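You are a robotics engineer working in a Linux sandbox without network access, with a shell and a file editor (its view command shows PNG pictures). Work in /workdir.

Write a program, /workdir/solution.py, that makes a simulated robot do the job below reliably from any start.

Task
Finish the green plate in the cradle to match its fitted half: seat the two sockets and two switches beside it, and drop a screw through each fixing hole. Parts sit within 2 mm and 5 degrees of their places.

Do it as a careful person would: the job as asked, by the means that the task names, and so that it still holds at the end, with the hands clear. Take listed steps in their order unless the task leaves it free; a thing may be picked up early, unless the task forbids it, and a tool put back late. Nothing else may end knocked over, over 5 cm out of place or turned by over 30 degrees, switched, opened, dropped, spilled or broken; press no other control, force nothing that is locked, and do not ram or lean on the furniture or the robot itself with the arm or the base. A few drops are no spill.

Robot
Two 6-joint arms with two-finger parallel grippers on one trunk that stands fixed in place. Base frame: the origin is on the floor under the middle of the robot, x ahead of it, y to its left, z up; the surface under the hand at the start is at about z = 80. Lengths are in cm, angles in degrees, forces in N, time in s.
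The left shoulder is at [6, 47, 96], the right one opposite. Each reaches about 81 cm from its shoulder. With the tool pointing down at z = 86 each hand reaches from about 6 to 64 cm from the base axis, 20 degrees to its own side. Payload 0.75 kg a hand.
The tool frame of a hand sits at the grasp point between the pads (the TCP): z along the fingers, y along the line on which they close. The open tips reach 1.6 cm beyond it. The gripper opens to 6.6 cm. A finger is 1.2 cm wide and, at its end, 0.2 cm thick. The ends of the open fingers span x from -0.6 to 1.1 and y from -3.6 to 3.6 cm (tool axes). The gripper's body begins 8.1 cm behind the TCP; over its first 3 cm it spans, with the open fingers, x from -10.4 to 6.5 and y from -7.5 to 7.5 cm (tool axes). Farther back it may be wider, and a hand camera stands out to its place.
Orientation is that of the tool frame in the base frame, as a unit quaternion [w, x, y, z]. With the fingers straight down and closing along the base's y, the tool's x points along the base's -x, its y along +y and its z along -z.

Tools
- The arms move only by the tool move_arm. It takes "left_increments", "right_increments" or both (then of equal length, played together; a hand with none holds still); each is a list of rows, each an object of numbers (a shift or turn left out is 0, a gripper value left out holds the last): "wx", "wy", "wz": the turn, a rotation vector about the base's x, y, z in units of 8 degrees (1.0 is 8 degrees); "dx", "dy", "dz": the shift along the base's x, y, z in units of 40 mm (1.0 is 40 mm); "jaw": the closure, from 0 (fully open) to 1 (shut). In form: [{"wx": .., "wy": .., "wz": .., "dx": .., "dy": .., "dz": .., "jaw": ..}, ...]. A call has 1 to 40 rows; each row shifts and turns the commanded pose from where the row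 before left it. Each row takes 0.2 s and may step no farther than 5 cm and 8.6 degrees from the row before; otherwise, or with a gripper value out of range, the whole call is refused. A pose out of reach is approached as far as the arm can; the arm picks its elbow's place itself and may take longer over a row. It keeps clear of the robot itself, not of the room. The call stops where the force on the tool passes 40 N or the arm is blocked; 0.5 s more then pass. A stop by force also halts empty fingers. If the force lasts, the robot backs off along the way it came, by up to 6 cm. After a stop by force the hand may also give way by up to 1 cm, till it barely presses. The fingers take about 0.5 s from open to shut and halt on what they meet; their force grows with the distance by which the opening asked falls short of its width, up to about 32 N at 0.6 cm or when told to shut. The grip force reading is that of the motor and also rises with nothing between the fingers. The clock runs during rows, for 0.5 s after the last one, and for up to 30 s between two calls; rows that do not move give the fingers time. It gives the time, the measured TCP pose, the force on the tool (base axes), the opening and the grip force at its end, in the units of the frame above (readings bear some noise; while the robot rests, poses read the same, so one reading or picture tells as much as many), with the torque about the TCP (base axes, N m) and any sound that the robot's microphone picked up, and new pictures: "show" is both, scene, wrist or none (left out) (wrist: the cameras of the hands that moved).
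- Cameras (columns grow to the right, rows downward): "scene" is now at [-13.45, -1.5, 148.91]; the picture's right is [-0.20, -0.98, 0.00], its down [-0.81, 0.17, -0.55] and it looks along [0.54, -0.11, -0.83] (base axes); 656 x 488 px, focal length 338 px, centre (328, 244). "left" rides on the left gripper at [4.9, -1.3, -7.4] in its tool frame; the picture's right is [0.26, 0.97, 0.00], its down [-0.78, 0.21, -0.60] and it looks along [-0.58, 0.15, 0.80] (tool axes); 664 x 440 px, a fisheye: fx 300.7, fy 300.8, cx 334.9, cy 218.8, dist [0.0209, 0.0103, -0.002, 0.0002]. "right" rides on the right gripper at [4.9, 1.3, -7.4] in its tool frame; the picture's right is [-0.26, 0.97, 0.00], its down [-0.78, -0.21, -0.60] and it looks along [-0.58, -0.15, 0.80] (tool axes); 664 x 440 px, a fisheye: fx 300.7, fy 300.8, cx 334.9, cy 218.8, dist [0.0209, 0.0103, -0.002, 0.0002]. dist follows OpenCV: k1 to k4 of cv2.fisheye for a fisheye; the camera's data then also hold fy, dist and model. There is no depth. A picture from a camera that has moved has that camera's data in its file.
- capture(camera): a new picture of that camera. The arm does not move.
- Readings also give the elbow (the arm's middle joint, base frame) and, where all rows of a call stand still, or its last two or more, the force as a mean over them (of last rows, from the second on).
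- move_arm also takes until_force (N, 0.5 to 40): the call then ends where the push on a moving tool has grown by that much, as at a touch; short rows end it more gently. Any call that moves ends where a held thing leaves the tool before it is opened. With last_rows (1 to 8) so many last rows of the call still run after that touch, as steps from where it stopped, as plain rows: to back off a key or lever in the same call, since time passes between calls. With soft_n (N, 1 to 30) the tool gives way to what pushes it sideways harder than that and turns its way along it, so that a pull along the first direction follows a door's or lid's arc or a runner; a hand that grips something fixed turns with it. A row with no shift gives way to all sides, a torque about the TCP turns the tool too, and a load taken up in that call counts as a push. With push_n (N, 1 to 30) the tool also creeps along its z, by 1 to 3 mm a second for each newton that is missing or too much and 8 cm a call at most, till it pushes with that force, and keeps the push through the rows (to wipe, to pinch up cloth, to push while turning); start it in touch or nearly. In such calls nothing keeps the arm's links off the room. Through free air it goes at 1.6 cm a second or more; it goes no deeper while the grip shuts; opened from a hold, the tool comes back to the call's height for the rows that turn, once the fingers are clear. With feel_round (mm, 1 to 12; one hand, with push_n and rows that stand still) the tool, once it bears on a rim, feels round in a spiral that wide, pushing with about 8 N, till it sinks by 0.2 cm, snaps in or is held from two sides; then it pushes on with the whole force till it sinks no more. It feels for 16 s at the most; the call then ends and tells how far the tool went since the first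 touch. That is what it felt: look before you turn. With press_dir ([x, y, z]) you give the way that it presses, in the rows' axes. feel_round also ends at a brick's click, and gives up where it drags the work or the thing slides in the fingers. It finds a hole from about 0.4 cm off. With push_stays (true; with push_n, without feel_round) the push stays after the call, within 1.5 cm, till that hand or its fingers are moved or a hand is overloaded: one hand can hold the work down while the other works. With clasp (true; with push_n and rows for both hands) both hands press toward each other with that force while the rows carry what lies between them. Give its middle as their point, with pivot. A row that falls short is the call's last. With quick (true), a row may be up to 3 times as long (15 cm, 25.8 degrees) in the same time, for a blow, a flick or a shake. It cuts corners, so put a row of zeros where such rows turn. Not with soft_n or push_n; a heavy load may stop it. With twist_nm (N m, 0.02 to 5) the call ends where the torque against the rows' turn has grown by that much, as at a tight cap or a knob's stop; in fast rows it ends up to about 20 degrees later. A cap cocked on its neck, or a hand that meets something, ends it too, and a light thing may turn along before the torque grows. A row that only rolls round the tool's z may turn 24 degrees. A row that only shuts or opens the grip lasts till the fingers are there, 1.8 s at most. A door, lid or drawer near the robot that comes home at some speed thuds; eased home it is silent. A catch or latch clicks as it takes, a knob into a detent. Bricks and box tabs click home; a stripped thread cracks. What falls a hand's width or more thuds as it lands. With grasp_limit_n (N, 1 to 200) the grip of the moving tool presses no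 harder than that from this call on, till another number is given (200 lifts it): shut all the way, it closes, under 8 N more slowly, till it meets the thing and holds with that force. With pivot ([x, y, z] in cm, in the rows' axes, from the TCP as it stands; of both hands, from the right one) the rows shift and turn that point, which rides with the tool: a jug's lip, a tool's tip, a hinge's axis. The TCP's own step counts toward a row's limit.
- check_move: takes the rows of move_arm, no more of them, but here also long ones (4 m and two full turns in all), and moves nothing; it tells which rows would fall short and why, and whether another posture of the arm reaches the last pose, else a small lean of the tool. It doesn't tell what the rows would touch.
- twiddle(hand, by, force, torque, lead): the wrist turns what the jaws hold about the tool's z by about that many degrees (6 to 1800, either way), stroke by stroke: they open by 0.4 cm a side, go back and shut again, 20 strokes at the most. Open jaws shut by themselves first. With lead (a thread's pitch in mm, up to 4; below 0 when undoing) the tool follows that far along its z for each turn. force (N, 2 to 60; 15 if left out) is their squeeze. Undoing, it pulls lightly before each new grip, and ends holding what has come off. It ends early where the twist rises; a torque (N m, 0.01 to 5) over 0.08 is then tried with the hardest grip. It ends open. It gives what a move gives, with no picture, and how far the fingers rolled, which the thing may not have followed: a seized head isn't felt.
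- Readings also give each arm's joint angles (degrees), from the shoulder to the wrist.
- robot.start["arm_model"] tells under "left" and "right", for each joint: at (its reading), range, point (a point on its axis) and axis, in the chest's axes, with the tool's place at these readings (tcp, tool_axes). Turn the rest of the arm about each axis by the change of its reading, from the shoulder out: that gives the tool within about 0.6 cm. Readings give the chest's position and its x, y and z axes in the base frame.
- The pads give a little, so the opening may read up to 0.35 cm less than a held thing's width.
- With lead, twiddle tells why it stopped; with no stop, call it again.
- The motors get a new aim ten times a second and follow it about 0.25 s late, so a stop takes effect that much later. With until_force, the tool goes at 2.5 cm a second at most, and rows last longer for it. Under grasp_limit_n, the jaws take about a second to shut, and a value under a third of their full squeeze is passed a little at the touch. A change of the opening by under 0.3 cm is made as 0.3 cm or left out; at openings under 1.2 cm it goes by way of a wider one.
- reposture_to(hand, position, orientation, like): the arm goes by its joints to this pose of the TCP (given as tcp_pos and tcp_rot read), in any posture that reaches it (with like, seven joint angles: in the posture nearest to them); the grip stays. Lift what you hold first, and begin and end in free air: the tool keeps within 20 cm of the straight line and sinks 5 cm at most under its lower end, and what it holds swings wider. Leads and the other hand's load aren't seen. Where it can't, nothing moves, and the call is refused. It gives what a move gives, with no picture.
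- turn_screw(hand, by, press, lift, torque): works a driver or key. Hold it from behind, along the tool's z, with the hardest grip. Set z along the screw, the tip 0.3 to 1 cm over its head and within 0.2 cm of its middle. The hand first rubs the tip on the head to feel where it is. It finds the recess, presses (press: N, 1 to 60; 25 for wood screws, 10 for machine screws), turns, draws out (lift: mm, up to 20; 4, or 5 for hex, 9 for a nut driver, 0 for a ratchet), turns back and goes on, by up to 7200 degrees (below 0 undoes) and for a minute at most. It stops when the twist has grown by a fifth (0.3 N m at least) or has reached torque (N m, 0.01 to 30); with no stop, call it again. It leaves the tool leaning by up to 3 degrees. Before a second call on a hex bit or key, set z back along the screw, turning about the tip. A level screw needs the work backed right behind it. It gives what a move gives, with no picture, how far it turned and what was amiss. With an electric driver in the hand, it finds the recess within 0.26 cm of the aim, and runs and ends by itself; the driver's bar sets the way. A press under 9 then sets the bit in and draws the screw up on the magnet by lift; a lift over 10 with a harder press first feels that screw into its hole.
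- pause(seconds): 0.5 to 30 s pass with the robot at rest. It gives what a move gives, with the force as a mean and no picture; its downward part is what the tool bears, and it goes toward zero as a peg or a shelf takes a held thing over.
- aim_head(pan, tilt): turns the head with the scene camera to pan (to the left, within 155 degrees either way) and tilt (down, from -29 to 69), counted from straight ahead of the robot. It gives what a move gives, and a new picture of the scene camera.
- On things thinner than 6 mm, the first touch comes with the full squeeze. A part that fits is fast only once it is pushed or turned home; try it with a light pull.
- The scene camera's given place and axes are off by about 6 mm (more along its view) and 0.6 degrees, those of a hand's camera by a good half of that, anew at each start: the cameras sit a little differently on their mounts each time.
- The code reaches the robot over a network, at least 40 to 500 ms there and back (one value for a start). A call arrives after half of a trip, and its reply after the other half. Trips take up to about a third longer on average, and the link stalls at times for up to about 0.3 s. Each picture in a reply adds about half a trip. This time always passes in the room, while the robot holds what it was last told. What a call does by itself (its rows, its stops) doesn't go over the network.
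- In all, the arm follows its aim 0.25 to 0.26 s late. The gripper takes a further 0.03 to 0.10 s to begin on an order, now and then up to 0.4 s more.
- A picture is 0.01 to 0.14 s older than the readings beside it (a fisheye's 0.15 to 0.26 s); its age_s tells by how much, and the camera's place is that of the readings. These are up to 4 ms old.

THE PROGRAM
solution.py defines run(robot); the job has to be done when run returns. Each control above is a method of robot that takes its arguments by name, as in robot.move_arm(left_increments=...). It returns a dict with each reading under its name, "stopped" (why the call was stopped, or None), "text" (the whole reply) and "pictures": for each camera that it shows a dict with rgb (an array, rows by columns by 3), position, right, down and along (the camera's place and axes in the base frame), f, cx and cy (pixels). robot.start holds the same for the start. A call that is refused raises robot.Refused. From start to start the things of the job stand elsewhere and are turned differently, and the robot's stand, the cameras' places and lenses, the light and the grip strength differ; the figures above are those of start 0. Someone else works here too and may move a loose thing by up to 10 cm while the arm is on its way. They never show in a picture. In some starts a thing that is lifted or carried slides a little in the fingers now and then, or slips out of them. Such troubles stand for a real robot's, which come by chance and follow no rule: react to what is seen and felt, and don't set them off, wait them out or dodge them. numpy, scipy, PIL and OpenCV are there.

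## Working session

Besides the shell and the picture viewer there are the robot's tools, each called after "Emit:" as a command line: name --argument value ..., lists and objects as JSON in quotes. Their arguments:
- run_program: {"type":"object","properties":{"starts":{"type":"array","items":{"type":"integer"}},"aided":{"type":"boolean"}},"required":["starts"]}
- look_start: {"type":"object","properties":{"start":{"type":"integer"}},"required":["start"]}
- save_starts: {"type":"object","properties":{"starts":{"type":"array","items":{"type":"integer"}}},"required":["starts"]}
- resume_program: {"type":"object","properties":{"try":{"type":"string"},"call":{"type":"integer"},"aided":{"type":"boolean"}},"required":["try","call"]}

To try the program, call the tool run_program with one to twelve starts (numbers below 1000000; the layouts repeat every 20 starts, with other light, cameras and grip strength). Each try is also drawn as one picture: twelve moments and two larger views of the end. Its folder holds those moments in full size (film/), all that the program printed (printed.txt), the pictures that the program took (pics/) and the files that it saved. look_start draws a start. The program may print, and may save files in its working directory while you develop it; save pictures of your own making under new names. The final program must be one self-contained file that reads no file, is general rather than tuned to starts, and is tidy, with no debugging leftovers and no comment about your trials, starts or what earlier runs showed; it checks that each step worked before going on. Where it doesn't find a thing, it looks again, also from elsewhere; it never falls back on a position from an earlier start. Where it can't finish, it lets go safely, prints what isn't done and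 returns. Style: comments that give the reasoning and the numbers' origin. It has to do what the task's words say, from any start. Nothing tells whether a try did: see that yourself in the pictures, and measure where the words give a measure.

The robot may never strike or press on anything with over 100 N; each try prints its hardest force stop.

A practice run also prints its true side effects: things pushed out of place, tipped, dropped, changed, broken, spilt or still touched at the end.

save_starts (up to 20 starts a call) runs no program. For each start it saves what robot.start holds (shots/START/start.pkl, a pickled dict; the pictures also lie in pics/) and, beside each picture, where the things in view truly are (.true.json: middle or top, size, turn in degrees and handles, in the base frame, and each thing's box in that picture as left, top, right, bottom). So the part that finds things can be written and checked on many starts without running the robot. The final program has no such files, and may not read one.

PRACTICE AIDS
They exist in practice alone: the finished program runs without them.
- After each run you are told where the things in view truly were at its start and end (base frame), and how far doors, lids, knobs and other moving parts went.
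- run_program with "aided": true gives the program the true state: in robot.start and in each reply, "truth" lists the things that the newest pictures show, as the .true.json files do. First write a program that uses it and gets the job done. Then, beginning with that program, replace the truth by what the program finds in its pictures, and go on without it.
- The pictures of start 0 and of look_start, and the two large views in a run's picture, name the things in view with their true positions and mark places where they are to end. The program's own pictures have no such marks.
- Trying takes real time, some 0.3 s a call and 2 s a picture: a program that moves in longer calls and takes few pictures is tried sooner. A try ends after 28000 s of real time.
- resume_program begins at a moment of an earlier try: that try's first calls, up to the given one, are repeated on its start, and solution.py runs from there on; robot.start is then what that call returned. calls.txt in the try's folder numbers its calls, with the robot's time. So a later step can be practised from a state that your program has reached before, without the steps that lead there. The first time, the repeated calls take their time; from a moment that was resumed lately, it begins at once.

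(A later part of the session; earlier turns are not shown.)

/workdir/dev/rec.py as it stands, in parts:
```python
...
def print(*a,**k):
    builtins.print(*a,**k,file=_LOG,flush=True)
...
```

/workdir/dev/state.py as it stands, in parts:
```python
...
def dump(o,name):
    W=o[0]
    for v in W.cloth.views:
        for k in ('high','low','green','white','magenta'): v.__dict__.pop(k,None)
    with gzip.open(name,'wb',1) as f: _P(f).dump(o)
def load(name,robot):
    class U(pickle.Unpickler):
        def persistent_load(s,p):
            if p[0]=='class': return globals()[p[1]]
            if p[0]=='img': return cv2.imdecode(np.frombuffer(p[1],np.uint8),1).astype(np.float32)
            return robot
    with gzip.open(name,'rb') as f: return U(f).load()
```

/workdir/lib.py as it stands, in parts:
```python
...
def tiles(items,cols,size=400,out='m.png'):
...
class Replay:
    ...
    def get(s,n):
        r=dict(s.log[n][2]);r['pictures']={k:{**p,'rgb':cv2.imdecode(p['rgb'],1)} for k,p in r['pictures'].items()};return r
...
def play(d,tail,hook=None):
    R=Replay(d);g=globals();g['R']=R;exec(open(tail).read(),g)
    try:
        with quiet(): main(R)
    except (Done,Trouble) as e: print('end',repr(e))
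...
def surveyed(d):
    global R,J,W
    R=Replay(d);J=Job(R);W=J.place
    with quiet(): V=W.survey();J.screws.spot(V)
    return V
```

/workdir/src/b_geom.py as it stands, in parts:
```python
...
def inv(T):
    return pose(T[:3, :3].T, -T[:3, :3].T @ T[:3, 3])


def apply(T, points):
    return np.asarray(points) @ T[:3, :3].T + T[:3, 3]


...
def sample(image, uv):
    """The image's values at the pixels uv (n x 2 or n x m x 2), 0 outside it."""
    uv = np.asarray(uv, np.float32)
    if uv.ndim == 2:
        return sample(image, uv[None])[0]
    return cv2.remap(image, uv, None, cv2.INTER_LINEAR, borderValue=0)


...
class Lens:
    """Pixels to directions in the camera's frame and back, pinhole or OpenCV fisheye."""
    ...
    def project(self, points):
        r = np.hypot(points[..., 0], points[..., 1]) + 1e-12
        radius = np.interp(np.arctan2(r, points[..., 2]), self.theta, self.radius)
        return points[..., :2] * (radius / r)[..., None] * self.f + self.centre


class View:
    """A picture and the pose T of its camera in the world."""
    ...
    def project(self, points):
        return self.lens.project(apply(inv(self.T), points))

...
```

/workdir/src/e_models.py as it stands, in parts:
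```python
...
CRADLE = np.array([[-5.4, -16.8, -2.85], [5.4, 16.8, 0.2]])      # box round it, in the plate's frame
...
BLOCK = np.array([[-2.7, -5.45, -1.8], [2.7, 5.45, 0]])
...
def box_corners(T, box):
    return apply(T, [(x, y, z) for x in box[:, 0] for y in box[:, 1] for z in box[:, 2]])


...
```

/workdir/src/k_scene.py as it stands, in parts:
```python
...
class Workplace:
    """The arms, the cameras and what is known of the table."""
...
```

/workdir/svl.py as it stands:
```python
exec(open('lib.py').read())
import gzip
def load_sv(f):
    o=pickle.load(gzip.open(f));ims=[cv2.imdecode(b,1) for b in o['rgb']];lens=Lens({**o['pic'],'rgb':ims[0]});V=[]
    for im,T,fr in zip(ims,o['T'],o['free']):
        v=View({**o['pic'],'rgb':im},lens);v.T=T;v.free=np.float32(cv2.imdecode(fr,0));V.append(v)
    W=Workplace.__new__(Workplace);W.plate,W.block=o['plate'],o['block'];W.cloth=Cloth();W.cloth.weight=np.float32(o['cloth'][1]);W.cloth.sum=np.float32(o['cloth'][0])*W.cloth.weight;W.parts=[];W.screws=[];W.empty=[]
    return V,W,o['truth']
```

View /workdir/start0/pics/000_scene.png

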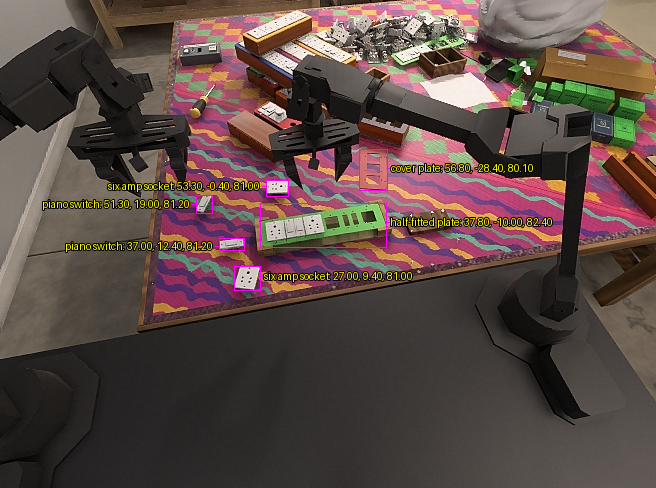

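```bash
cd /workdir && python3 - <<'E'
import json,glob
for s in range(20):
    f=glob.glob(f'shots/{s}/pics/*scene*.true.json')[0]
    T=json.load(open(f))
    T=T if isinstance(T,list) else T.get('things',T)
    if s==0: print(json.dumps(T)[:2500])
    print(s,[(t['name'][:8],t['yaw']) for t in T if 'sw' in t['name'] or 'sock' in t['name'] or 'half' in t['name']])
E
ls runs/019_start40/pics | head -100 | tr '\n' ' '
```

```text
[{"name": "six amp socket", "centre": [53.3, -0.4, 81.0], "size": [4.5, 5.6, 2.1], "yaw": 172.0, "tilt": 0, "foot_top_z": [80.0, 82.1], "box": [266, 180, 288, 196]}, {"name": "fixing screw", "centre": [23.8, -28.4, 80.9], "size": [0.6, 0.6, 1.8], "yaw": 98.0, "tilt": 0, "foot_top_z": [80.0, 81.8]}, {"name": "fixing screw", "centre": [22.2, -32.7, 80.9], "size": [0.6, 0.6, 1.8], "yaw": -166.0, "tilt": 0, "foot_top_z": [80.0, 81.8]}, {"name": "piano switch", "centre": [37.0, 12.4, 81.2], "size": [2.2, 5.6, 2.4], "yaw": -2.0, "tilt": 0, "foot_top_z": [80.0, 82.4], "box": [219, 238, 244, 250]}, {"name": "fixing screw", "centre": [27.6, -41.4, 80.9], "size": [0.6, 0.6, 1.8], "yaw": -108.0, "tilt": 0, "foot_top_z": [80.0, 81.8]}, {"name": "fixing screw", "centre": [30.4, -47.7, 80.9], "size": [0.6, 0.6, 1.8], "yaw": -25.0, "tilt": 0, "foot_top_z": [80.0, 81.8]}, {"name": "piano switch", "centre": [51.3, 19.0, 81.2], "size": [2.2, 5.6, 2.4], "yaw": -112.0, "tilt": 0, "foot_top_z": [80.0, 82.4], "box": [196, 195, 212, 213]}, {"name": "fixing screw", "centre": [36.3, -32.3, 81.7], "size": [0.6, 0.6, 1.8], "yaw": -90.0, "tilt": 0, "foot_top_z": [80.8, 82.6]}, {"name": "fixing screw", "centre": [36.2, -28.8, 80.9], "size": [0.6, 0.6, 1.8], "yaw": -12.0, "tilt": 0, "foot_top_z": [80.0, 81.8]}, {"name": "six amp socket", "centre": [27.0, 9.4, 81.0], "size":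 [4.5, 5.6, 2.1], "yaw": -108.0, "tilt": 0, "foot_top_z": [80.0, 82.1], "box": [234, 266, 260, 290]}, {"name": "fixing screw", "centre": [36.3, -37.9, 81.7], "size": [0.6, 0.6, 1.8], "yaw": -90.0, "tilt": 0, "foot_top_z": [80.8, 82.6]}, {"name": "half-fitted plate", "centre": [37.8, -10.0, 82.4], "size": [30.3, 7.8, 2.4], "yaw": -90.0, "tilt": 0, "foot_top_z": [81.3, 83.6], "box": [260, 203, 386, 247]}, {"name": "cover plate", "centre": [56.8, -28.4, 80.1], "size": [16.4, 7.8, 0.3], "yaw": 164.0, "tilt": 0, "foot_top_z": [80.0, 80.3], "box": [359, 149, 387, 190]}]
0 [('six amp ', 172.0), ('piano sw', -2.0), ('piano sw', -112.0), ('six amp ', -108.0), ('half-fit', -90.0)]
1 [('six amp ', -116.0), ('piano sw', -94.0), ('piano sw', 72.0), ('six amp ', 172.0), ('half-fit', -90.0)]
2 [('six amp ', -54.0), ('piano sw', -67.0), ('piano sw', 3.0), ('six amp ', 28.0), ('half-fit', -90.0)]
3 [('six amp ', -55.0), ('piano sw', 29.0), ('piano sw', 167.0), ('six amp ', -100.0), ('half-fit', -90.0)]
4 [('six amp ', 164.0), ('piano sw', -47.0), ('piano sw', -7.0), ('six amp ', -24.0), ('half-fit', -90.0)]
5 [('six amp ', -56.0), ('piano sw', -72.0), ('piano sw', 113.0), ('six amp ', 149.0), ('half-fit', -90.0)]
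6 [('six amp ', 60.0), ('piano sw', -19.0), ('piano sw', -135.0), ('six amp ', 148.0), ('half-fit', -90.0)]
7 [('six amp ', 35.0), ('piano sw', -66.0), ('piano sw', -166.0), ('six amp ', -83.0), ('half-fit', -90.0)]
8 [('six amp ', -141.0), ('piano sw', 60.0), ('piano sw', -38.0), ('six amp ', 84.0), ('half-fit', -90.0)]
9 [('six amp ', -93.0), ('piano sw', 49.0), ('piano sw', -105.0), ('six amp ', -179.0), ('half-fit', -90.0)]
10 [('six amp ', 148.0), ('piano sw', -110.0), ('piano sw', -34.0), ('six amp ', -16.0), ('half-fit', -90.0)]
11 [('six amp ', -103.0), ('piano sw', 6.0), ('piano sw', -120.0), ('six amp ', 54.0), ('half-fit', -90.0)]
12 [('six amp ', 151.0), ('piano sw', -73.0), ('piano sw', 96.0), ('six amp ', -39.0), ('half-fit', -90.0)]
13 [('six amp ', 91.0), ('piano sw', -57.0), ('piano sw', -168.0), ('six amp ', -38.0), ('half-fit', -90.0)]
14 [('six amp ', -85.0), ('piano sw', -116.0), ('piano sw', -20.0), ('six amp ', -74.0), ('two-sock', -126.0), ('four-swi', 54.0), ('two-sock', -126.0)]
15 [('six amp ', -58.0), ('piano sw', 100.0), ('piano sw', 0.0), ('six amp ', 174.0), ('half-fit', -90.0)]
16 [('six amp ', 68.0), ('piano sw', -109.0), ('piano sw', -49.0), ('six amp ', 94.0), ('half-fit', -90.0)]
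17 [('six amp ', -120.0), ('piano sw', 113.0), ('piano sw', 163.0), ('six amp ', -68.0), ('half-fit', -90.0)]
18 [('six amp ', -131.0), ('piano sw', 45.0), ('piano sw', -106.0), ('six amp ', -137.0), ('half-fit', -90.0)]
19 [('six amp ', -71.0), ('piano sw', -63.0), ('piano sw', 60.0), ('six amp ', 70.0), ('half-fit', -90.0)]
000_left.json 000_left.png 000_right.json 000_right.png 000_scene.json 000_scene.png 004_scene.json 004_scene.png 007_right.json 007_right.png 009_right.json 009_right.png 012_right.json 012_right.png 014_right.json 014_right.png 017_right.json 017_right.png 019_right.json 019_right.png 022_right.json 022_right.png 024_right.json 024_right.png 027_right.json 027_right.png 029_right.json 029_right.png 032_right.json 032_right.png 035_right.json 035_right.png 037_right.json 037_right.png 040_right.json 040_right.png 043_scene.json 043_scene.png 046_right.json 046_right.png 049_right.json 049_right.png 052_right.json 052_right.png 058_right.json 058_right.png 062_right.json 062_right.png 073_right.json 073_right.png 083_right.json 083_right.png 086_scene.json 086_scene.png 088_left.json 088_left.png 091_left.json 091_left.png 093_left.json 093_left.png 095_left.json 095_left.png 101_left.json 101_left.png 105_left.json 105_left.png 113_scene.json 113_scene.png 115_right.json 115_right.png 117_right.json 117_right.png 123_right.json 123_right.png 128_right.json 128_right.png 146_right.json 146_right.png 148_scene.json 148_scene.png 150_left.json 150_left.png 152_left.json 152_left.png 154_left.json 154_left.png 162_left.json 162_left.png 166_left.json 166_left.png 174_scene.json 174_scene.png 176_right.json 176_right.png 178_right.json 178_right.png 182_right.json 182_right.png 186_right.json 186_right.png 
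```

```bash
cd /workdir && cat > t2.py <<'E'
exec(open('lib.py').read())
R=Replay('019_start40')
# last truth for switches
seen={}
for n,(name,k,r) in enumerate(R.log):
    for t in r.get('truth',[]):
        if 'switch' in t['name'] and 'piano' in t['name']: seen[(tuple(t['centre']),t['yaw'])]=n
for k,v in seen.items():
    if abs(k[0][2]-82.5)<.1: print(k,v)
print(open(glob.glob('runs/019_start40/log.txt')[0]).read()[:200])
E
python3 t2.py; grep -n "seated\|=====" runs/019_start40/log.txt | head -20; tail -3 runs/019_start40/calls.txt; ls runs/019_start40/pics | tail -6
```

```text
((27.9, -2.1, 82.6), -21.0) 137
((37.8, -15.8, 82.5), 89.0) 280
((37.9, -18.0, 82.5), -89.0) 231
((37.8, -18.1, 82.5), -89.0) 351
((37.8, -18.0, 82.5), -89.0) 233
((37.8, -18.1, 82.5), -90.0) 328
((37.7, -15.9, 82.5), 89.0) 256
((37.7, -15.8, 82.5), 90.0) 281
((37.8, -18.1, 82.4), -89.0) 350
((37.7, -15.8, 82.4), 90.0) 282
((37.8, -15.8, 82.5), 91.0) 283
((37.8, -15.9, 82.5), 90.0) 408
((37.8, -15.8, 82.4), 90.0) 351
((37.9, -15.8, 82.5), 89.0) 308
((37.9, -15.9, 82.5), 90.0) 310
((37.8, -15.8, 82.5), 90.0) 350
((37.7, -18.2, 82.5), -90.0) 352
((37.8, -15.9, 82.4), 90.0) 400
((37.8, -18.1, 82.4), -91.0) 400
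((37.8, -18.1, 82.5), -91.0) 408
mount 0.8048780487804879 [ 0.095  0.487 -0.34   0.001 -0.    -0.002]
mount 0.9329268292682927 [ 0.478  0.277 -0.434 -0.002 -0.     0.003]
plate [(np.float32(0.75), array([ 36. , -10.6]))]
mount 0.8593
13:===== 31 4 8
48:  seated [-0.02 -0.02  0.01 -0.35 -0.04 -0.5 ] 0.99 233
49:===== 65 3 8
69:===== 88 3 8
99:  seated [ 0.    0.02  0.01 -0.27 -0.27  1.18] 1.0 218
100:===== 119 2 8
121:===== 142 2 8
145:  seated [-0.02  0.08  0.01  1.03 -0.09 -0.53] 1.0 126
146:===== 166 1 8
165:===== 187 1 8
189:  seated [ 0.02 -0.02  0.   -0.32 -0.16  0.34] 0.92 116
190:===== 211 0 8
214:===== 237 0 7
237:===== 262 0 6
261:===== 288 0 5
284:===== 313 0 4
302:===== 333 0 3
324:===== 357 0 2
346:===== 381 0 1
406 934.1 s aim_head
407 939.7 s move_arm
408 940.0 s capture
450_right.json
450_right.png
452_scene.json
452_scene.png
454_right.json
454_right.png
```

```bash
cd /workdir && cat > t2.py <<'E'
exec(open('lib.py').read())
R=Replay('019_start40')
V=[]
old=Workplace.look
def look(s,arm):
    v=old(s,arm)
    if v.located and R.n>205:
        u=copy.copy(v);u.__dict__={k:x for k,x in v.__dict__.items() if k in('lens','T','free')};u.rgb=np.uint8(v.rgb);u.n=R.n;u.free=np.uint8(v.free);V.append(u)
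    return v
Workplace.look=look
play('019_start40','dev/t_full.py')
P=J.place.plate
pickle.dump((P,[(v.n,v.T,v.rgb,v.free) for v in V],{k:x for k,x in R.start['pictures']['right'].items()}),open('/tmp/v40.pkl','wb'))
E
time python3 t2.py
```

```text
VERDICT OK

real	0m48.871s
user	0m48.085s
sys	0m1.171s
```

```bash
cd /workdir && cat > t2.py <<'E'
exec(open('lib.py').read())
P,L,pic=pickle.load(open('/tmp/v40.pkl','rb'));lens=Lens(pic)
it=[]
for n,T,rgb,free in L:
    v=View({**pic,'rgb':rgb},lens);v.T=T
    print(n,apply(inv(P),v.eye).round(1),end='; ')
    if n in (211,408,237,313):
        it.append((v.rgb,v.project(apply(P,[(0,-7,.5)]))[0],110,n))
        it.append((v.rgb,v.project(apply(P,[(0,7,.5)]))[0],80,n))
tiles(it,4,400)
E
python3 t2.py
```

```text
211 [ -1.4 -13.1  13.3]; 213 [ -9.2 -29.    8.8]; 220 [-7.3 -8.7 11. ]; 222 [-6.7 -7.3 10.3]; 224 [-4.1 -6.  10.6]; 237 [-3.8 -5.9 10.8]; 239 [ -9.2 -26.7   8.8]; 247 [-7.4 -8.8 11.1]; 249 [-6.9 -7.4 10.2]; 251 [-8.2 -7.  10.3]; 262 [-8.2 -6.9 10.6]; 264 [ -9.1 -24.4   8.8]; 272 [-7.5 -8.8 10.9]; 274 [-6.7 -7.2 10.4]; 276 [-4.1 -9.5 10.8]; 288 [-3.9 -9.4 11. ]; 290 [-21.3 -17.3   8.4]; 297 [-7.2 -8.9 10.9]; 299 [-6.6 -7.4 10.2]; 301 [ -8.1 -10.3  10.4]; 313 [ -8.2 -10.4  10.7]; 315 [ -6.4 -24.9   8.4]; 321 [ -8.3 -16.8  11. ]; 323 [ -7.6 -15.5  10.2]; 325 [ -4.3 -11.5  10.4]; 333 [ -4.4 -11.3  10.8]; 335 [-13.3 -32.3   8.2]; 342 [ -8.1 -17.   10.9]; 344 [ -7.4 -15.5  10.2]; 346 [ -9.  -11.9  10.2]; 357 [ -8.9 -11.9  10.4]; 359 [-12.7 -23.9   8.4]; 367 [ -8.1 -17.   10.9]; 369 [ -7.4 -15.6  10.2]; 371 [ -4.1 -14.9  10.6]; 381 [ -4.2 -15.   10.8]; 383 [-21.7 -19.4   8.4]; 391 [ -8.3 -16.5  10.8]; 393 [ -7.4 -15.6  10.2]; 395 [ -8.3 -15.7  10.5]; 404 [ -8.4 -15.6  10.9]; 
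```

View /workdir/m.png

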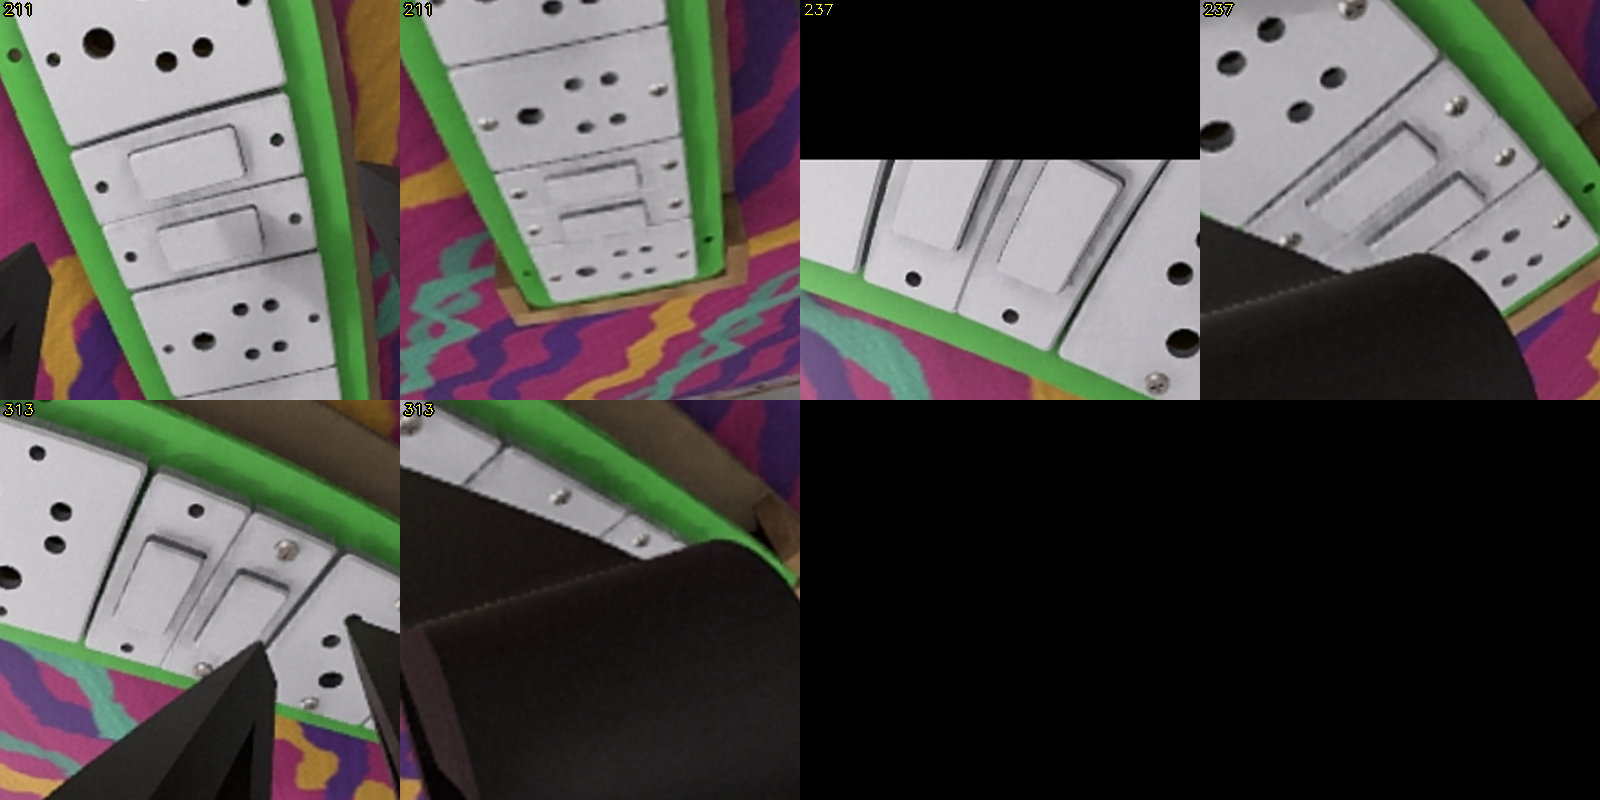

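```bash
cd /workdir && cat > t2.py <<'E'
exec(open('lib.py').read())
P,L,pic=pickle.load(open('/tmp/v40.pkl','rb'));lens=Lens(pic)
it=[]
for n,T,rgb,free in L:
    v=View({**pic,'rgb':rgb},lens);v.T=T
    if n in (211,333,381,404,357,237):
        im=np.clip((v.rgb-100)*2,0,255)
        it.append((im,v.project(apply(P,[(0,-7,.5)]))[0],75,n))
tiles(it,3,530)
E
python3 t2.py
```

```text
(no output)
```

View /workdir/m.png

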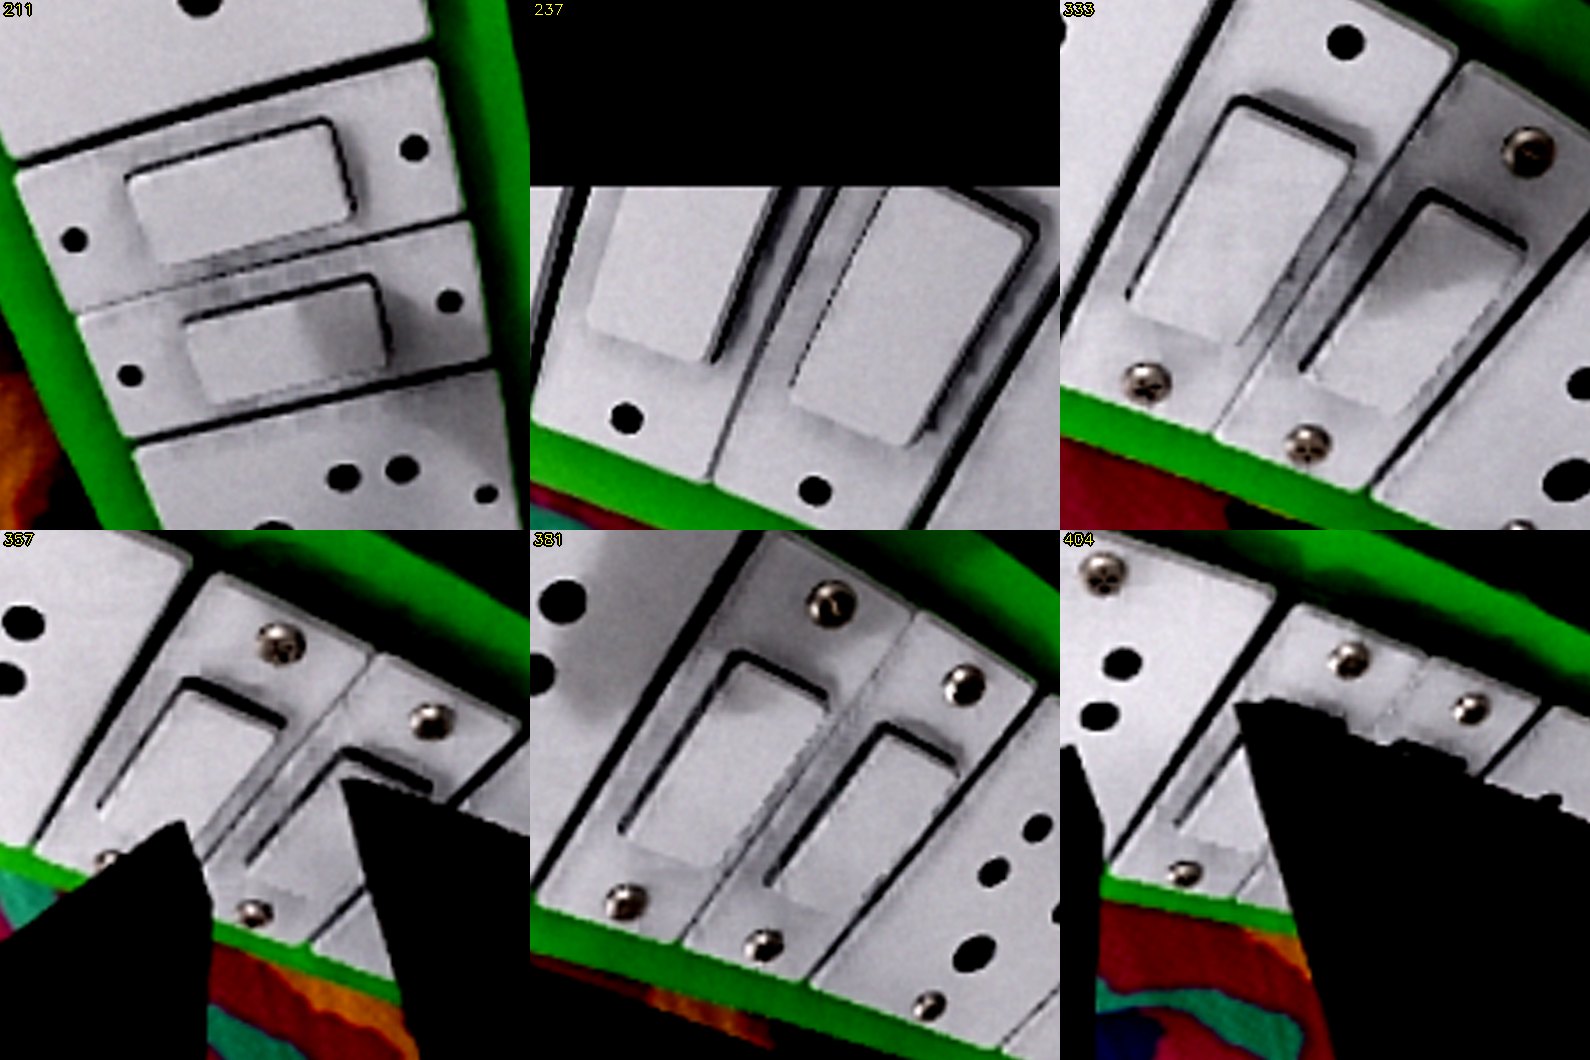

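```bash
cd /workdir && for d in runs/018_* runs/019_*; do echo $d $(wc -l < $d/log.txt); grep "fit plate" $d/log.txt | tail -n +3 | head -8 | awk '{$1="";$2="";print}' | tr -d '[]' | awk '{printf "(%s %s %s|%s %s) ",$1,$2,$6,$7,$8}'; echo; done; grep -h "look" runs/01[89]*/log.txt | grep -c False;  grep -h "look" runs/01[89]*/log.txt | grep -c True
```

```text
runs/018_start20 158
(0.005 -0.016 -0.002|0.93 257) 
runs/018_start21 529
(0.003 -0. -0.001|0.89 247) (0.04 -0.042 -0.|1.0 383) (0.004 0.038 0.|0.92 325) (-0.011 0.018 -0.|0.93 235) 
runs/018_start22 545
(0.001 -0.029 -0.002|0.98 223) (0.001 -0.025 0.|0.94 176) (-0.012 0.017 0.001|0.97 309) (-0.032 0.005 -0.|0.97 244) 
runs/018_start23 102
(-0.004 -0.002 -0.001|0.9 243) (-0.036 -0.021 -0.|0.92 318) 
runs/019_start40 376
(0.008 -0.008 -0.002|0.93 272) (0.033 0.002 0.|0.9 259) (0.006 -0.034 0.002|0.98 184) (-0.011 -0.005 -0.001|0.98 296) (0.002 0.084 0.001|0.99 259) 
runs/019_start41 365
(-0.004 -0.003 -0.002|0.86 209) (0.042 -0.023 0.|0.9 302) (-0.005 -0.012 -0.|1.0 310) (0.005 0.042 0.001|0.9 231) 
runs/019_start43 11

runs/019_start44 11

runs/019_start45 201
(-0.01 0.006 -0.001|0.99 290) (-0.037 0.023 0.002|0.97 302) (0.051 -0.001 0.001|0.98 299) (0.03 0.186 -0.002|0.99 230) (0.001 -0.008 -0.|1.0 225) 
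runs/019_start46 25

runs/019_start47 324
(-0.007 0.002 -0.001|0.97 308) (-0.027 -0.033 0.001|0.95 174) (-0.001 0.007 -0.001|0.94 294) (0.017 -0.001 0.001|0.91 224) 
runs/019_start48 11

runs/019_start49 382
(0.012 -0.002 -0.001|0.92 311) (0.013 -0.036 -0.|0.97 199) (0.02 0.032 0.001|0.93 250) (-0.009 0.209 -0.001|1.0 231) (0.008 0.038 -0.|1.0 226) (0.005 -0.003 0.|0.91 230) (-0.001 -0.016 -0.|0.95 229) (0. 0.021 0.|0.99 225) 
runs/019_start50 11

runs/019_start51 388
(0.011 -0.024 -0.002|0.96 288) (0.017 -0.013 0.001|0.92 315) (-0.002 0.05 -0.001|0.95 242) (0.03 0.185 -0.001|1.0 233) 
runs/019_start52 420
(-0.003 -0.004 -0.001|0.98 303) (0.053 -0.037 0.|0.98 194) (-0.02 0.001 -0.001|0.97 304) (0.005 0.015 0.001|0.97 243) 
3
1058
```

```bash
cd /workdir && grep -v "settle\|look\|holes" runs/019_start45/log.txt | tail -22 | cut -c1-170; echo; grep -v "settle\|look\|holes" runs/019_start49/log.txt | sed -n '/0.209/,$p' | head -50 | cut -c1-150
```

```text
plate [(np.float32(0.54), array([ 37.364, -24.698]))]
found []
plate [(np.float32(0.55), array([ 37.564, -25.298]))]
found []
Trying again: no loose part is in view.
===== 190 1 8
plate [(np.float32(0.54), array([ 37.364, -24.898]))]
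found []
plate [(np.float32(0.55), array([ 37.364, -24.698]))]
found [('switch', 0.57, [62.4, -36.9])]
pick switch right True [[-0.0, 1.0, 0.0], [1.0, 0.0, 0.0], [0.0, 0.0, -1.0]]
  measure switch [ 62.36 -36.9   82.05] 72.0 0.0 [0]
plate [(np.float32(0.54), array([ 37.164, -24.698]))]
screw socket -2.33 2.3 []
screw socket -2.33 -2.3 []
screw switch -5.85 2.3 []
screw switch -5.85 -2.3 []
screw switch -8.11 2.3 []
screw switch -8.11 -2.3 []
screw socket -11.63 2.3 []
screw socket -11.63 -2.3 []
cpu 81

fit plate [-0.009  0.209  0.     0.     0.    -0.001] 1.0 231
  down [0.29 0.17 1.47] 0.17
  hold True [-0.01  0.    0.04  0.02 -4.96 -0.05] slide 0.03 rest 0.0
fit plate [ 0.008  0.038 -0.     0.     0.    -0.   ] 1.0 226
  down [0.26 0.17 1.45] 0.14
  hold False [-0.03 -0.01 -0.    0.   -9.96 -0.01] slide -0.04 rest 0.1
fit plate [ 0.005 -0.003 -0.     0.     0.     0.   ] 0.91 230
  stage [26.8  0.  80. ] 0
  hold False [ 0.05  0.01 -0.02  0.01  5.   -0.01] slide 0.06 rest 0.7
===== 207 1 8
plate [(np.float32(0.71), array([ 36.997, -18.571]))]
found [('switch', 0.84, [26.7, -0.4])]
pick switch right True [[-0.0, -1.0, 0.0], [-1.0, 0.0, 0.0], [0.0, 0.0, -1.0]]
  measure switch [26.72 -0.37 82.05] 37.3 0.69 [87, 86]
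  measure switch [26.73 -0.4  82.06] 37.5 0.58 [84, 84]
  gripped 5.54 5.6
  hold True [ 0.01 -0.01  0.    0.02  0.   -0.03] slide 0.01 rest 0.0
fit plate [-0.001 -0.016 -0.     0.     0.    -0.   ] 0.95 229
  down [0.14 0.18 1.46] 0.16
  hold True [-0.01 -0.   -0.01 -0.01 -4.99  0.01] slide -0.02 rest 0.0
fit plate [ 0.     0.021 -0.     0.     0.     0.   ] 0.99 225
  down [0.25 0.16 1.46] 0.18
  hold False [-0.   -0.    0.   -0.01 -9.94  0.04] slide -0.0 rest 0.0
fit plate [ 0.002  0.004 -0.     0.     0.    -0.   ] 0.9 224
  stage [26.8  0.  80. ] 0
  hold False [-0.    0.02 -0.03 -0.03  9.94  0.04] slide -0.04 rest 0.0
===== 250 1 8
plate [(np.float32(0.72), array([ 36.999, -18.562]))]
found [('switch', 0.87, [26.9, -0.2])]
pick switch right True [[-0.0, -1.0, 0.0], [-1.0, 0.0, 0.0], [0.0, 0.0, -1.0]]
  measure switch [26.87  0.01 82.05] 34.6 0.7 [88, 88]
  measure switch [26.87  0.02 82.06] 34.5 0.68 [86, 86]
  gripped 5.54 5.6
  hold True [-0.02  0.    0.    0.01 -0.01 -0.03] slide -0.03 rest 0.1
fit plate [-0.005 -0.024 -0.     0.    -0.     0.   ] 1.0 226
  down [0.15 0.19 1.48] 0.23
  hold True [-0.02  0.01  0.01 -0.01 -4.96  0.04] slide -0.02 rest 0.1
fit plate [ 0.002  0.025 -0.     0.     0.    -0.   ] 1.0 224
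  down [0.22 0.16 1.47] 0.25
  hold False [-0.04  0.    0.03 -0.01 -9.94  0.04] slide -0.03 rest 0.2
fit plate [ 0.    -0.025 -0.     0.     0.     0.   ] 0.89 222
  stage [26.8  0.  80. ] 0
  hold False [ 0.01  0.    0.01 -0.01  4.99  0.02] slide 0.03 rest 0.0
===== 292 1 8
plate [(np.float32(0.72), array([ 36.995, -18.586]))]
found [('switch', 0.87, [26.9, -0.4])]
pick switch right True [[-0.0, -1.0, 0.0], [-1.0, 0.0, 0.0], [0.0, 0.0, -1.0]]
  measure switch [26.86 -0.32 82.05] 33.9 0.7 [88, 88]
  measure switch [26.86 -0.33 82.06] 34.0 0.7 [88, 87]
  gripped 5.54 5.6
```

```bash
cd /workdir && grep -v "settle\|look\|holes" runs/019_start45/log.txt | sed -n '/0.186/,$p' | head -14 | cut -c1-150; grep -h "  down\|seated" runs/01[89]*/log.txt | awk '{printf "%s; ",$0}' | sed 's/  */ /g' | cut -c1-5000
```

```text
fit plate [ 0.03   0.186 -0.     0.     0.    -0.002] 0.99 230
  down [0.24 0.04 1.53] 0.26
  hold True [-0.03 -0.    0.03  0.   -4.96  0.01] slide -0.01 rest 0.1
fit plate [ 0.001 -0.008 -0.     0.     0.    -0.   ] 1.0 225
  down [-0.03 -0.19  0.63] 0.27
  down [-0.02 -0.18  0.26] 0.27
  seated [-0.06 -0.25 -0.01  0.5   0.15 -0.12] 0.96 121
Trying again: the switch does not sit in its slot.
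===== 174 1 8
plate [(np.float32(0.54), array([ 37.364, -24.898]))]
found []
plate [(np.float32(0.55), array([ 37.364, -24.698]))]
found [('switch', 0.56, [62.4, -37.1])]
pick switch right True [[-0.0, 1.0, 0.0], [1.0, 0.0, 0.0], [0.0, 0.0, -1.0]]
 down [0.04 0.02 0.79] 0.36; down [ 0.03 -0.01 0.45] 0.36; seated [-0.03 -0.08 0.02 -0.2 -0.3 0.14] 1.0 236; down [0.07 0.01 0.79] 0.3; down [0.06 0.02 0.48] 0.3; seated [ 0.11 -0.11 -0.01 0.23 0.09 0.02] 0.94 222; down [-0.01 0.15 0.61] 0.4; down [-0.14 0.01 0.48] 0.4; seated [ 0.01 -0.01 0. 0.25 0.36 -0.31] 0.98 124; down [ 0.02 -0.04 0.81] 0.36; down [-0.02 -0.05 0.52] 0.36; seated [-0.04 -0.04 -0.01 -0.4 0.49 -0.09] 0.92 132; down [0.08 0.09 0.72] 0.21; down [0.07 0.1 0.33] 0.21; seated [ 0.02 -0.01 -0.01 -0.28 -0.14 0.12] 0.99 216; down [-0.1 -0.08 0.67] 0.25; down [-0.06 -0.1 0.39] 0.25; seated [ 0.01 -0.01 -0. -0.23 -0.53 0.16] 0.92 218; down [ 0.06 -0.02 0.72] 0.27; down [-0.03 0.03 0.32] 0.27; seated [-0.01 0.04 0.01 -0.51 -0.42 -0.35] 1.0 218; down [-0.08 -0.04 0.47] 0.22; down [-0.05 -0.06 0.2 ] 0.22; seated [-0.07 -0.05 0.01 1.04 -0.12 0.23] 1.0 126; down [-0.02 0. 0.68] 0.33; down [ 0.04 -0. 0.47] 0.33; seated [-0.01 -0.08 -0. -0.92 -0.27 -0.04] 1.0 126; down [0.04 0.06 0.68] 0.19; down [-0.07 -0.01 0.36] 0.19; seated [-0.08 -0.06 0.01 -0.18 -0.17 0.06] 0.98 231; down [-0.01 0.07 0.61] 0.25; down [-0.02 0.07 0.27] 0.25; seated [-0.03 -0.09 0. 1.36 -0.05 0.07] 0.97 139; down [0.1 0.06 0.96] 0.38; down [ 0.02 -0.01 0.81] 0.37; down [ 0. -0.02 0.49] 0.37; seated [-0.02 -0.02 0.01 -0.35 -0.04 -0.5 ] 0.99 233; down [ 0.09 -0.02 0.69] 0.16; down [ 0.04 -0.03 0.27] 0.16; seated [ 0. 0.02 0.01 -0.27 -0.27 1.18] 1.0 218; down [-0.06 0.07 0.74] 0.16; down [-0.02 0.11 0.29] 0.16; seated [-0.02 0.08 0.01 1.03 -0.09 -0.53] 1.0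 126; down [0.08 0.01 0.74] 0.09; down [0.06 0.01 0.27] 0.09; seated [ 0.02 -0.02 0. -0.32 -0.16 0.34] 0.92 116; down [-0.02 0.05 0.72] 0.2; down [-0.1 0.02 0.22] 0.2; seated [ 0.04 -0.07 0.01 -0.08 -0.17 -0.55] 0.98 232; down [-0. 0.02 0.6 ] 0.25; down [0.01 0.03 0.31] 0.25; seated [ 0. -0.1 0.01 1.45 -0.16 -0.11] 0.99 142; down [-0.07 0.15 0.61] 0.3; down [-0.02 0.13 0.33] 0.3; seated [ 0.04 0.03 -0.01 -0.53 -0.28 -0.17] 0.96 121; down [-0.02 0.02 0.65] 0.21; down [-0.03 -0.02 0.23] 0.21; seated [-0.09 -0.09 0.01 -0.2 -0.32 -0.09] 1.0 217; down [-0. 0.05 0.79] 0.25; down [-0.1 0.04 0.36] 0.25; seated [-0.07 0.01 -0.01 -0.07 -0.46 0.1 ] 0.92 201; down [ 0.11 -0.04 0.78] -0.28; down [ 0.08 -0.01 0.16] -0.28; seated [ 0.05 0.01 -0.01 -0.44 -0.54 -0.07] 0.89 195; down [ 0.1 -0.01 0.7 ] 0.17; down [ 0.08 -0.01 0.36] 0.17; seated [-0. -0.03 -0. 1.07 0.23 0.35] 0.94 135; down [0.24 0.04 1.53] 0.26; down [-0.03 -0.19 0.63] 0.27; down [-0.02 -0.18 0.26] 0.27; seated [-0.06 -0.25 -0.01 0.5 0.15 -0.12] 0.96 121; down [-0.06 -0.02 0.68] 0.26; down [-0.03 -0.02 0.28] 0.26; seated [-0.07 -0.08 0.01 -0.09 -0.09 0.45] 0.99 216; down [ 0.06 -0.04 0.67] 0.11; down [ 0.04 -0.05 0.16] 0.11; seated [ 0.02 0.06 0.01 -0.37 -0.37 0.14] 1.0 218; down [ 0.02 -0.04 0.72] 0.14; down [ 0.02 -0.03 0.23] 0.14; seated [-0.03 -0.05 0.01 1.03 -0.27 -0.03] 1.0 126; down [-0.08 -0.02 0.77] 0.38; down [-0.01 -0.01 0.61] 0.38; seated [-0.07 -0.06 -0. -1.17 -0.07 -0.03] 0.82 118; down [ 0.03 -0.04 0.62] 0.23; down [ 0.03 -0.06 0.29] 0.23; seated [ 0.02 -0.12 0.01 2.07 -0.24 -0.36] 0.95 137; down [-0. 0.02 0.74] 0.23; down [-0.01 0.01 0.27] 0.23; seated [-0.01 -0.07 0.01 -0.06 -0.27 -0.11] 1.0 218; down [ 0.04 -0.01 0.71] 0.28; down [-0.06 0. 0.36] 0.28; seated [-0.04 -0.09 0.01 0.08 -0.43 -0.61] 1.0 236; down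 [0.29 0.17 1.47] 0.17; down [0.26 0.17 1.45] 0.14; down [0.14 0.18 1.46] 0.16; down [0.25 0.16 1.46] 0.18; down [0.15 0.19 1.48] 0.23; down [0.22 0.16 1.47] 0.25; down [0.17 0.18 1.48] 0.11; down [-0.11 -0.19 0.7 ] 0.15; down [-0. -0.14 0.19] 0.15; seated [ 0.01 -0.22 0.01 0.22 -0.45 0.26] 0.63 80; down [ 0. -0.07 0.71] -0.13; down [ 0.04 -0.02 0.14] -0.13; seated [ 0.02 -0.05 0.01 -0.72 -0.74 0.29] 1.0 218; down [0.05 0.05 0.65] 0.12; down [0.03 0.06 0.12] 0.12; seated [ 0.02 0.02 0.01 0.87 -0.15 0.37] 0.97 122; down [ 0.02 -0.09 0.62] 0.1; down [ 0.05 -0.1 0.11] 0.1; seated [ 0.04 -0.08 0. -0.1 -0.35 -0.82] 1.0 235; down [ 0.03 -0.17 0.69] 0.23; down [ 0.03 -0.1 0.28] 0.23; seated [ 0.03 -0.18 -0. -0.22 -0.31 0.05] 0.98 123; down [-0. -0.07 0.68] 0.14; down [ 0.08 -0.05 0.19] 0.14; seated [ 0.08 -0.08 0.02 0.19 -0.22 -0.15] 0.95 208; down [ 0.07 -0.06 0.55] 0.27; down [ 0.06 -0.02 0.29] 0.27; seated [-0.06 0.02 0.01 -0.24 -0.04 0.21] 1.0 218; down [0.03 0. 0.65] 0.32; down [ 0.02 -0.03 0.46] 0.32; seated [ 0.03 -0.07 0.01 1.53 -0.26 -0.04] 0.9 113; down [-0. -0.02 0.64] 0.25; down [0.05 0.01 0.31] 0.25; seated [ 0.05 -0.04 0.01 0.27 -0.37 0.12] 0.69 87; 
```

```bash
cd /workdir && python3 - <<'E'
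import json,glob,numpy as np
for s in range(20):
    T=[t for f in glob.glob(f'shots/{s}/pics/*.true.json') for t in json.load(open(f))]
    pl=[t for t in T if 'half' in t['name']]
    if not pl: continue
    c=np.array(pl[0]['centre'])*(1,1,0)
    S={tuple(t['centre']):t for t in T if t['name']=='fixing screw'}
    print(s,len(S),pl[0]['centre'][:2],[((np.array(k)-c).round(1).tolist(),t['yaw'],t['tilt']) for k,t in S.items() if t['tilt']>8])
E
```

```text
Traceback (most recent call last):
  File "<stdin>", line 4, in <module>
TypeError: string indices must be integers, not 'str'
```

```bash
cd /workdir && cat sv.py; cat > t2.py <<'E'
exec(open('svl.py').read())
it=[]
V,W,T=load_sv('st/sv_019_41_31.pkl')
t=[t for t in T if t['tilt']>8][0];print(t)
Vs=sorted([v for v in V if sample(v.free,v.project(t['at'][None]))[0]>.9],key=lambda v:np.linalg.norm(v.eye-t['at']))[:4]
for v in Vs: it.append((v.rgb,v.project(t['at'][None])[0],50,apply(inv(W.plate),v.eye).round(),v.project(box_corners(W.block,BLOCK))))
V=surveyed('019_start47')
at=apply(W.plate,(-5.3,-15.5,-2.5))
Vs=sorted([v for v in V if sample(v.free,v.project(at[None]))[0]>.9],key=lambda v:np.linalg.norm(v.eye-at))[:8]
for v in Vs: it.append((v.rgb,v.project(at[None])[0],70,apply(inv(W.plate),v.eye).round(),v.project(box_corners(W.plate,CRADLE))))
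tiles(it,4,400)
E
python3 t2.py
```

```text
# saves every set of views given to spot_screws, with true screws
exec(open('lib.py').read())
d=sys.argv[1]
_f=spot_screws;OUT=[]
def spot_screws(views,place,*a,**k):
    pt=truths(R,'half-fitted plate',40)[0];P=place.plate@inv(pose(turn(Z,pt['yaw']+90),[*pt['centre'][:2],PLATE_TOP]))
    T=[]
    for n,_,r in R.log[max(R.n-2*len(views),0):R.n+1]:
        for t in r.get('truth',[]):
            if t['name']=='fixing screw' and all(np.linalg.norm(np.subtract(t['centre'],u['centre']))>.4 for u in T): T.append(t)
    OUT.append(dict(d=d,n=R.n,rgb=[cv2.imencode('.png',np.uint8(v.rgb))[1] for v in views],T=[v.T for v in views],free=[cv2.imencode('.png',np.uint8(v.free))[1] for v in views],plate=place.plate,block=place.block,
      truth=[{**t,'at':apply(P,t['centre'])} for t in T],pic={k:v for k,v in R.start['pictures']['right'].items() if k!='rgb'},cloth=(np.float16(place.cloth.sum/(place.cloth.weight+1e-9)),np.float16(np.minimum(place.cloth.weight,100)))))
    if len(OUT)>=int(sys.argv[2]): raise Done()
    return _f(views,place,*a,**k)
play(d,'dev/t_full.py')
import gzip
for o in OUT: pickle.dump(o,gzip.open(f"st/sv_{d[:3]}_{d.split('start')[1]}_{o['n']}.pkl",'wb',1))
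{'name': 'fixing screw', 'centre': [31.6, -38.4, 80.8], 'size': [0.6, 0.6, 1.8], 'yaw': 172.0, 'tilt': 22, 'foot_top_z': [79.9, 81.8], 'at': array([ 31.641, -38.569,  80.8  ])}Traceback (most recent call last):
  File "/workdir/t2.py", line 7, in <module>
    V=surveyed('019_start47')
  File "<string>", line 88, in surveyed
  File "<string>", line 57, in __init__
IndexError: list index out of range
```

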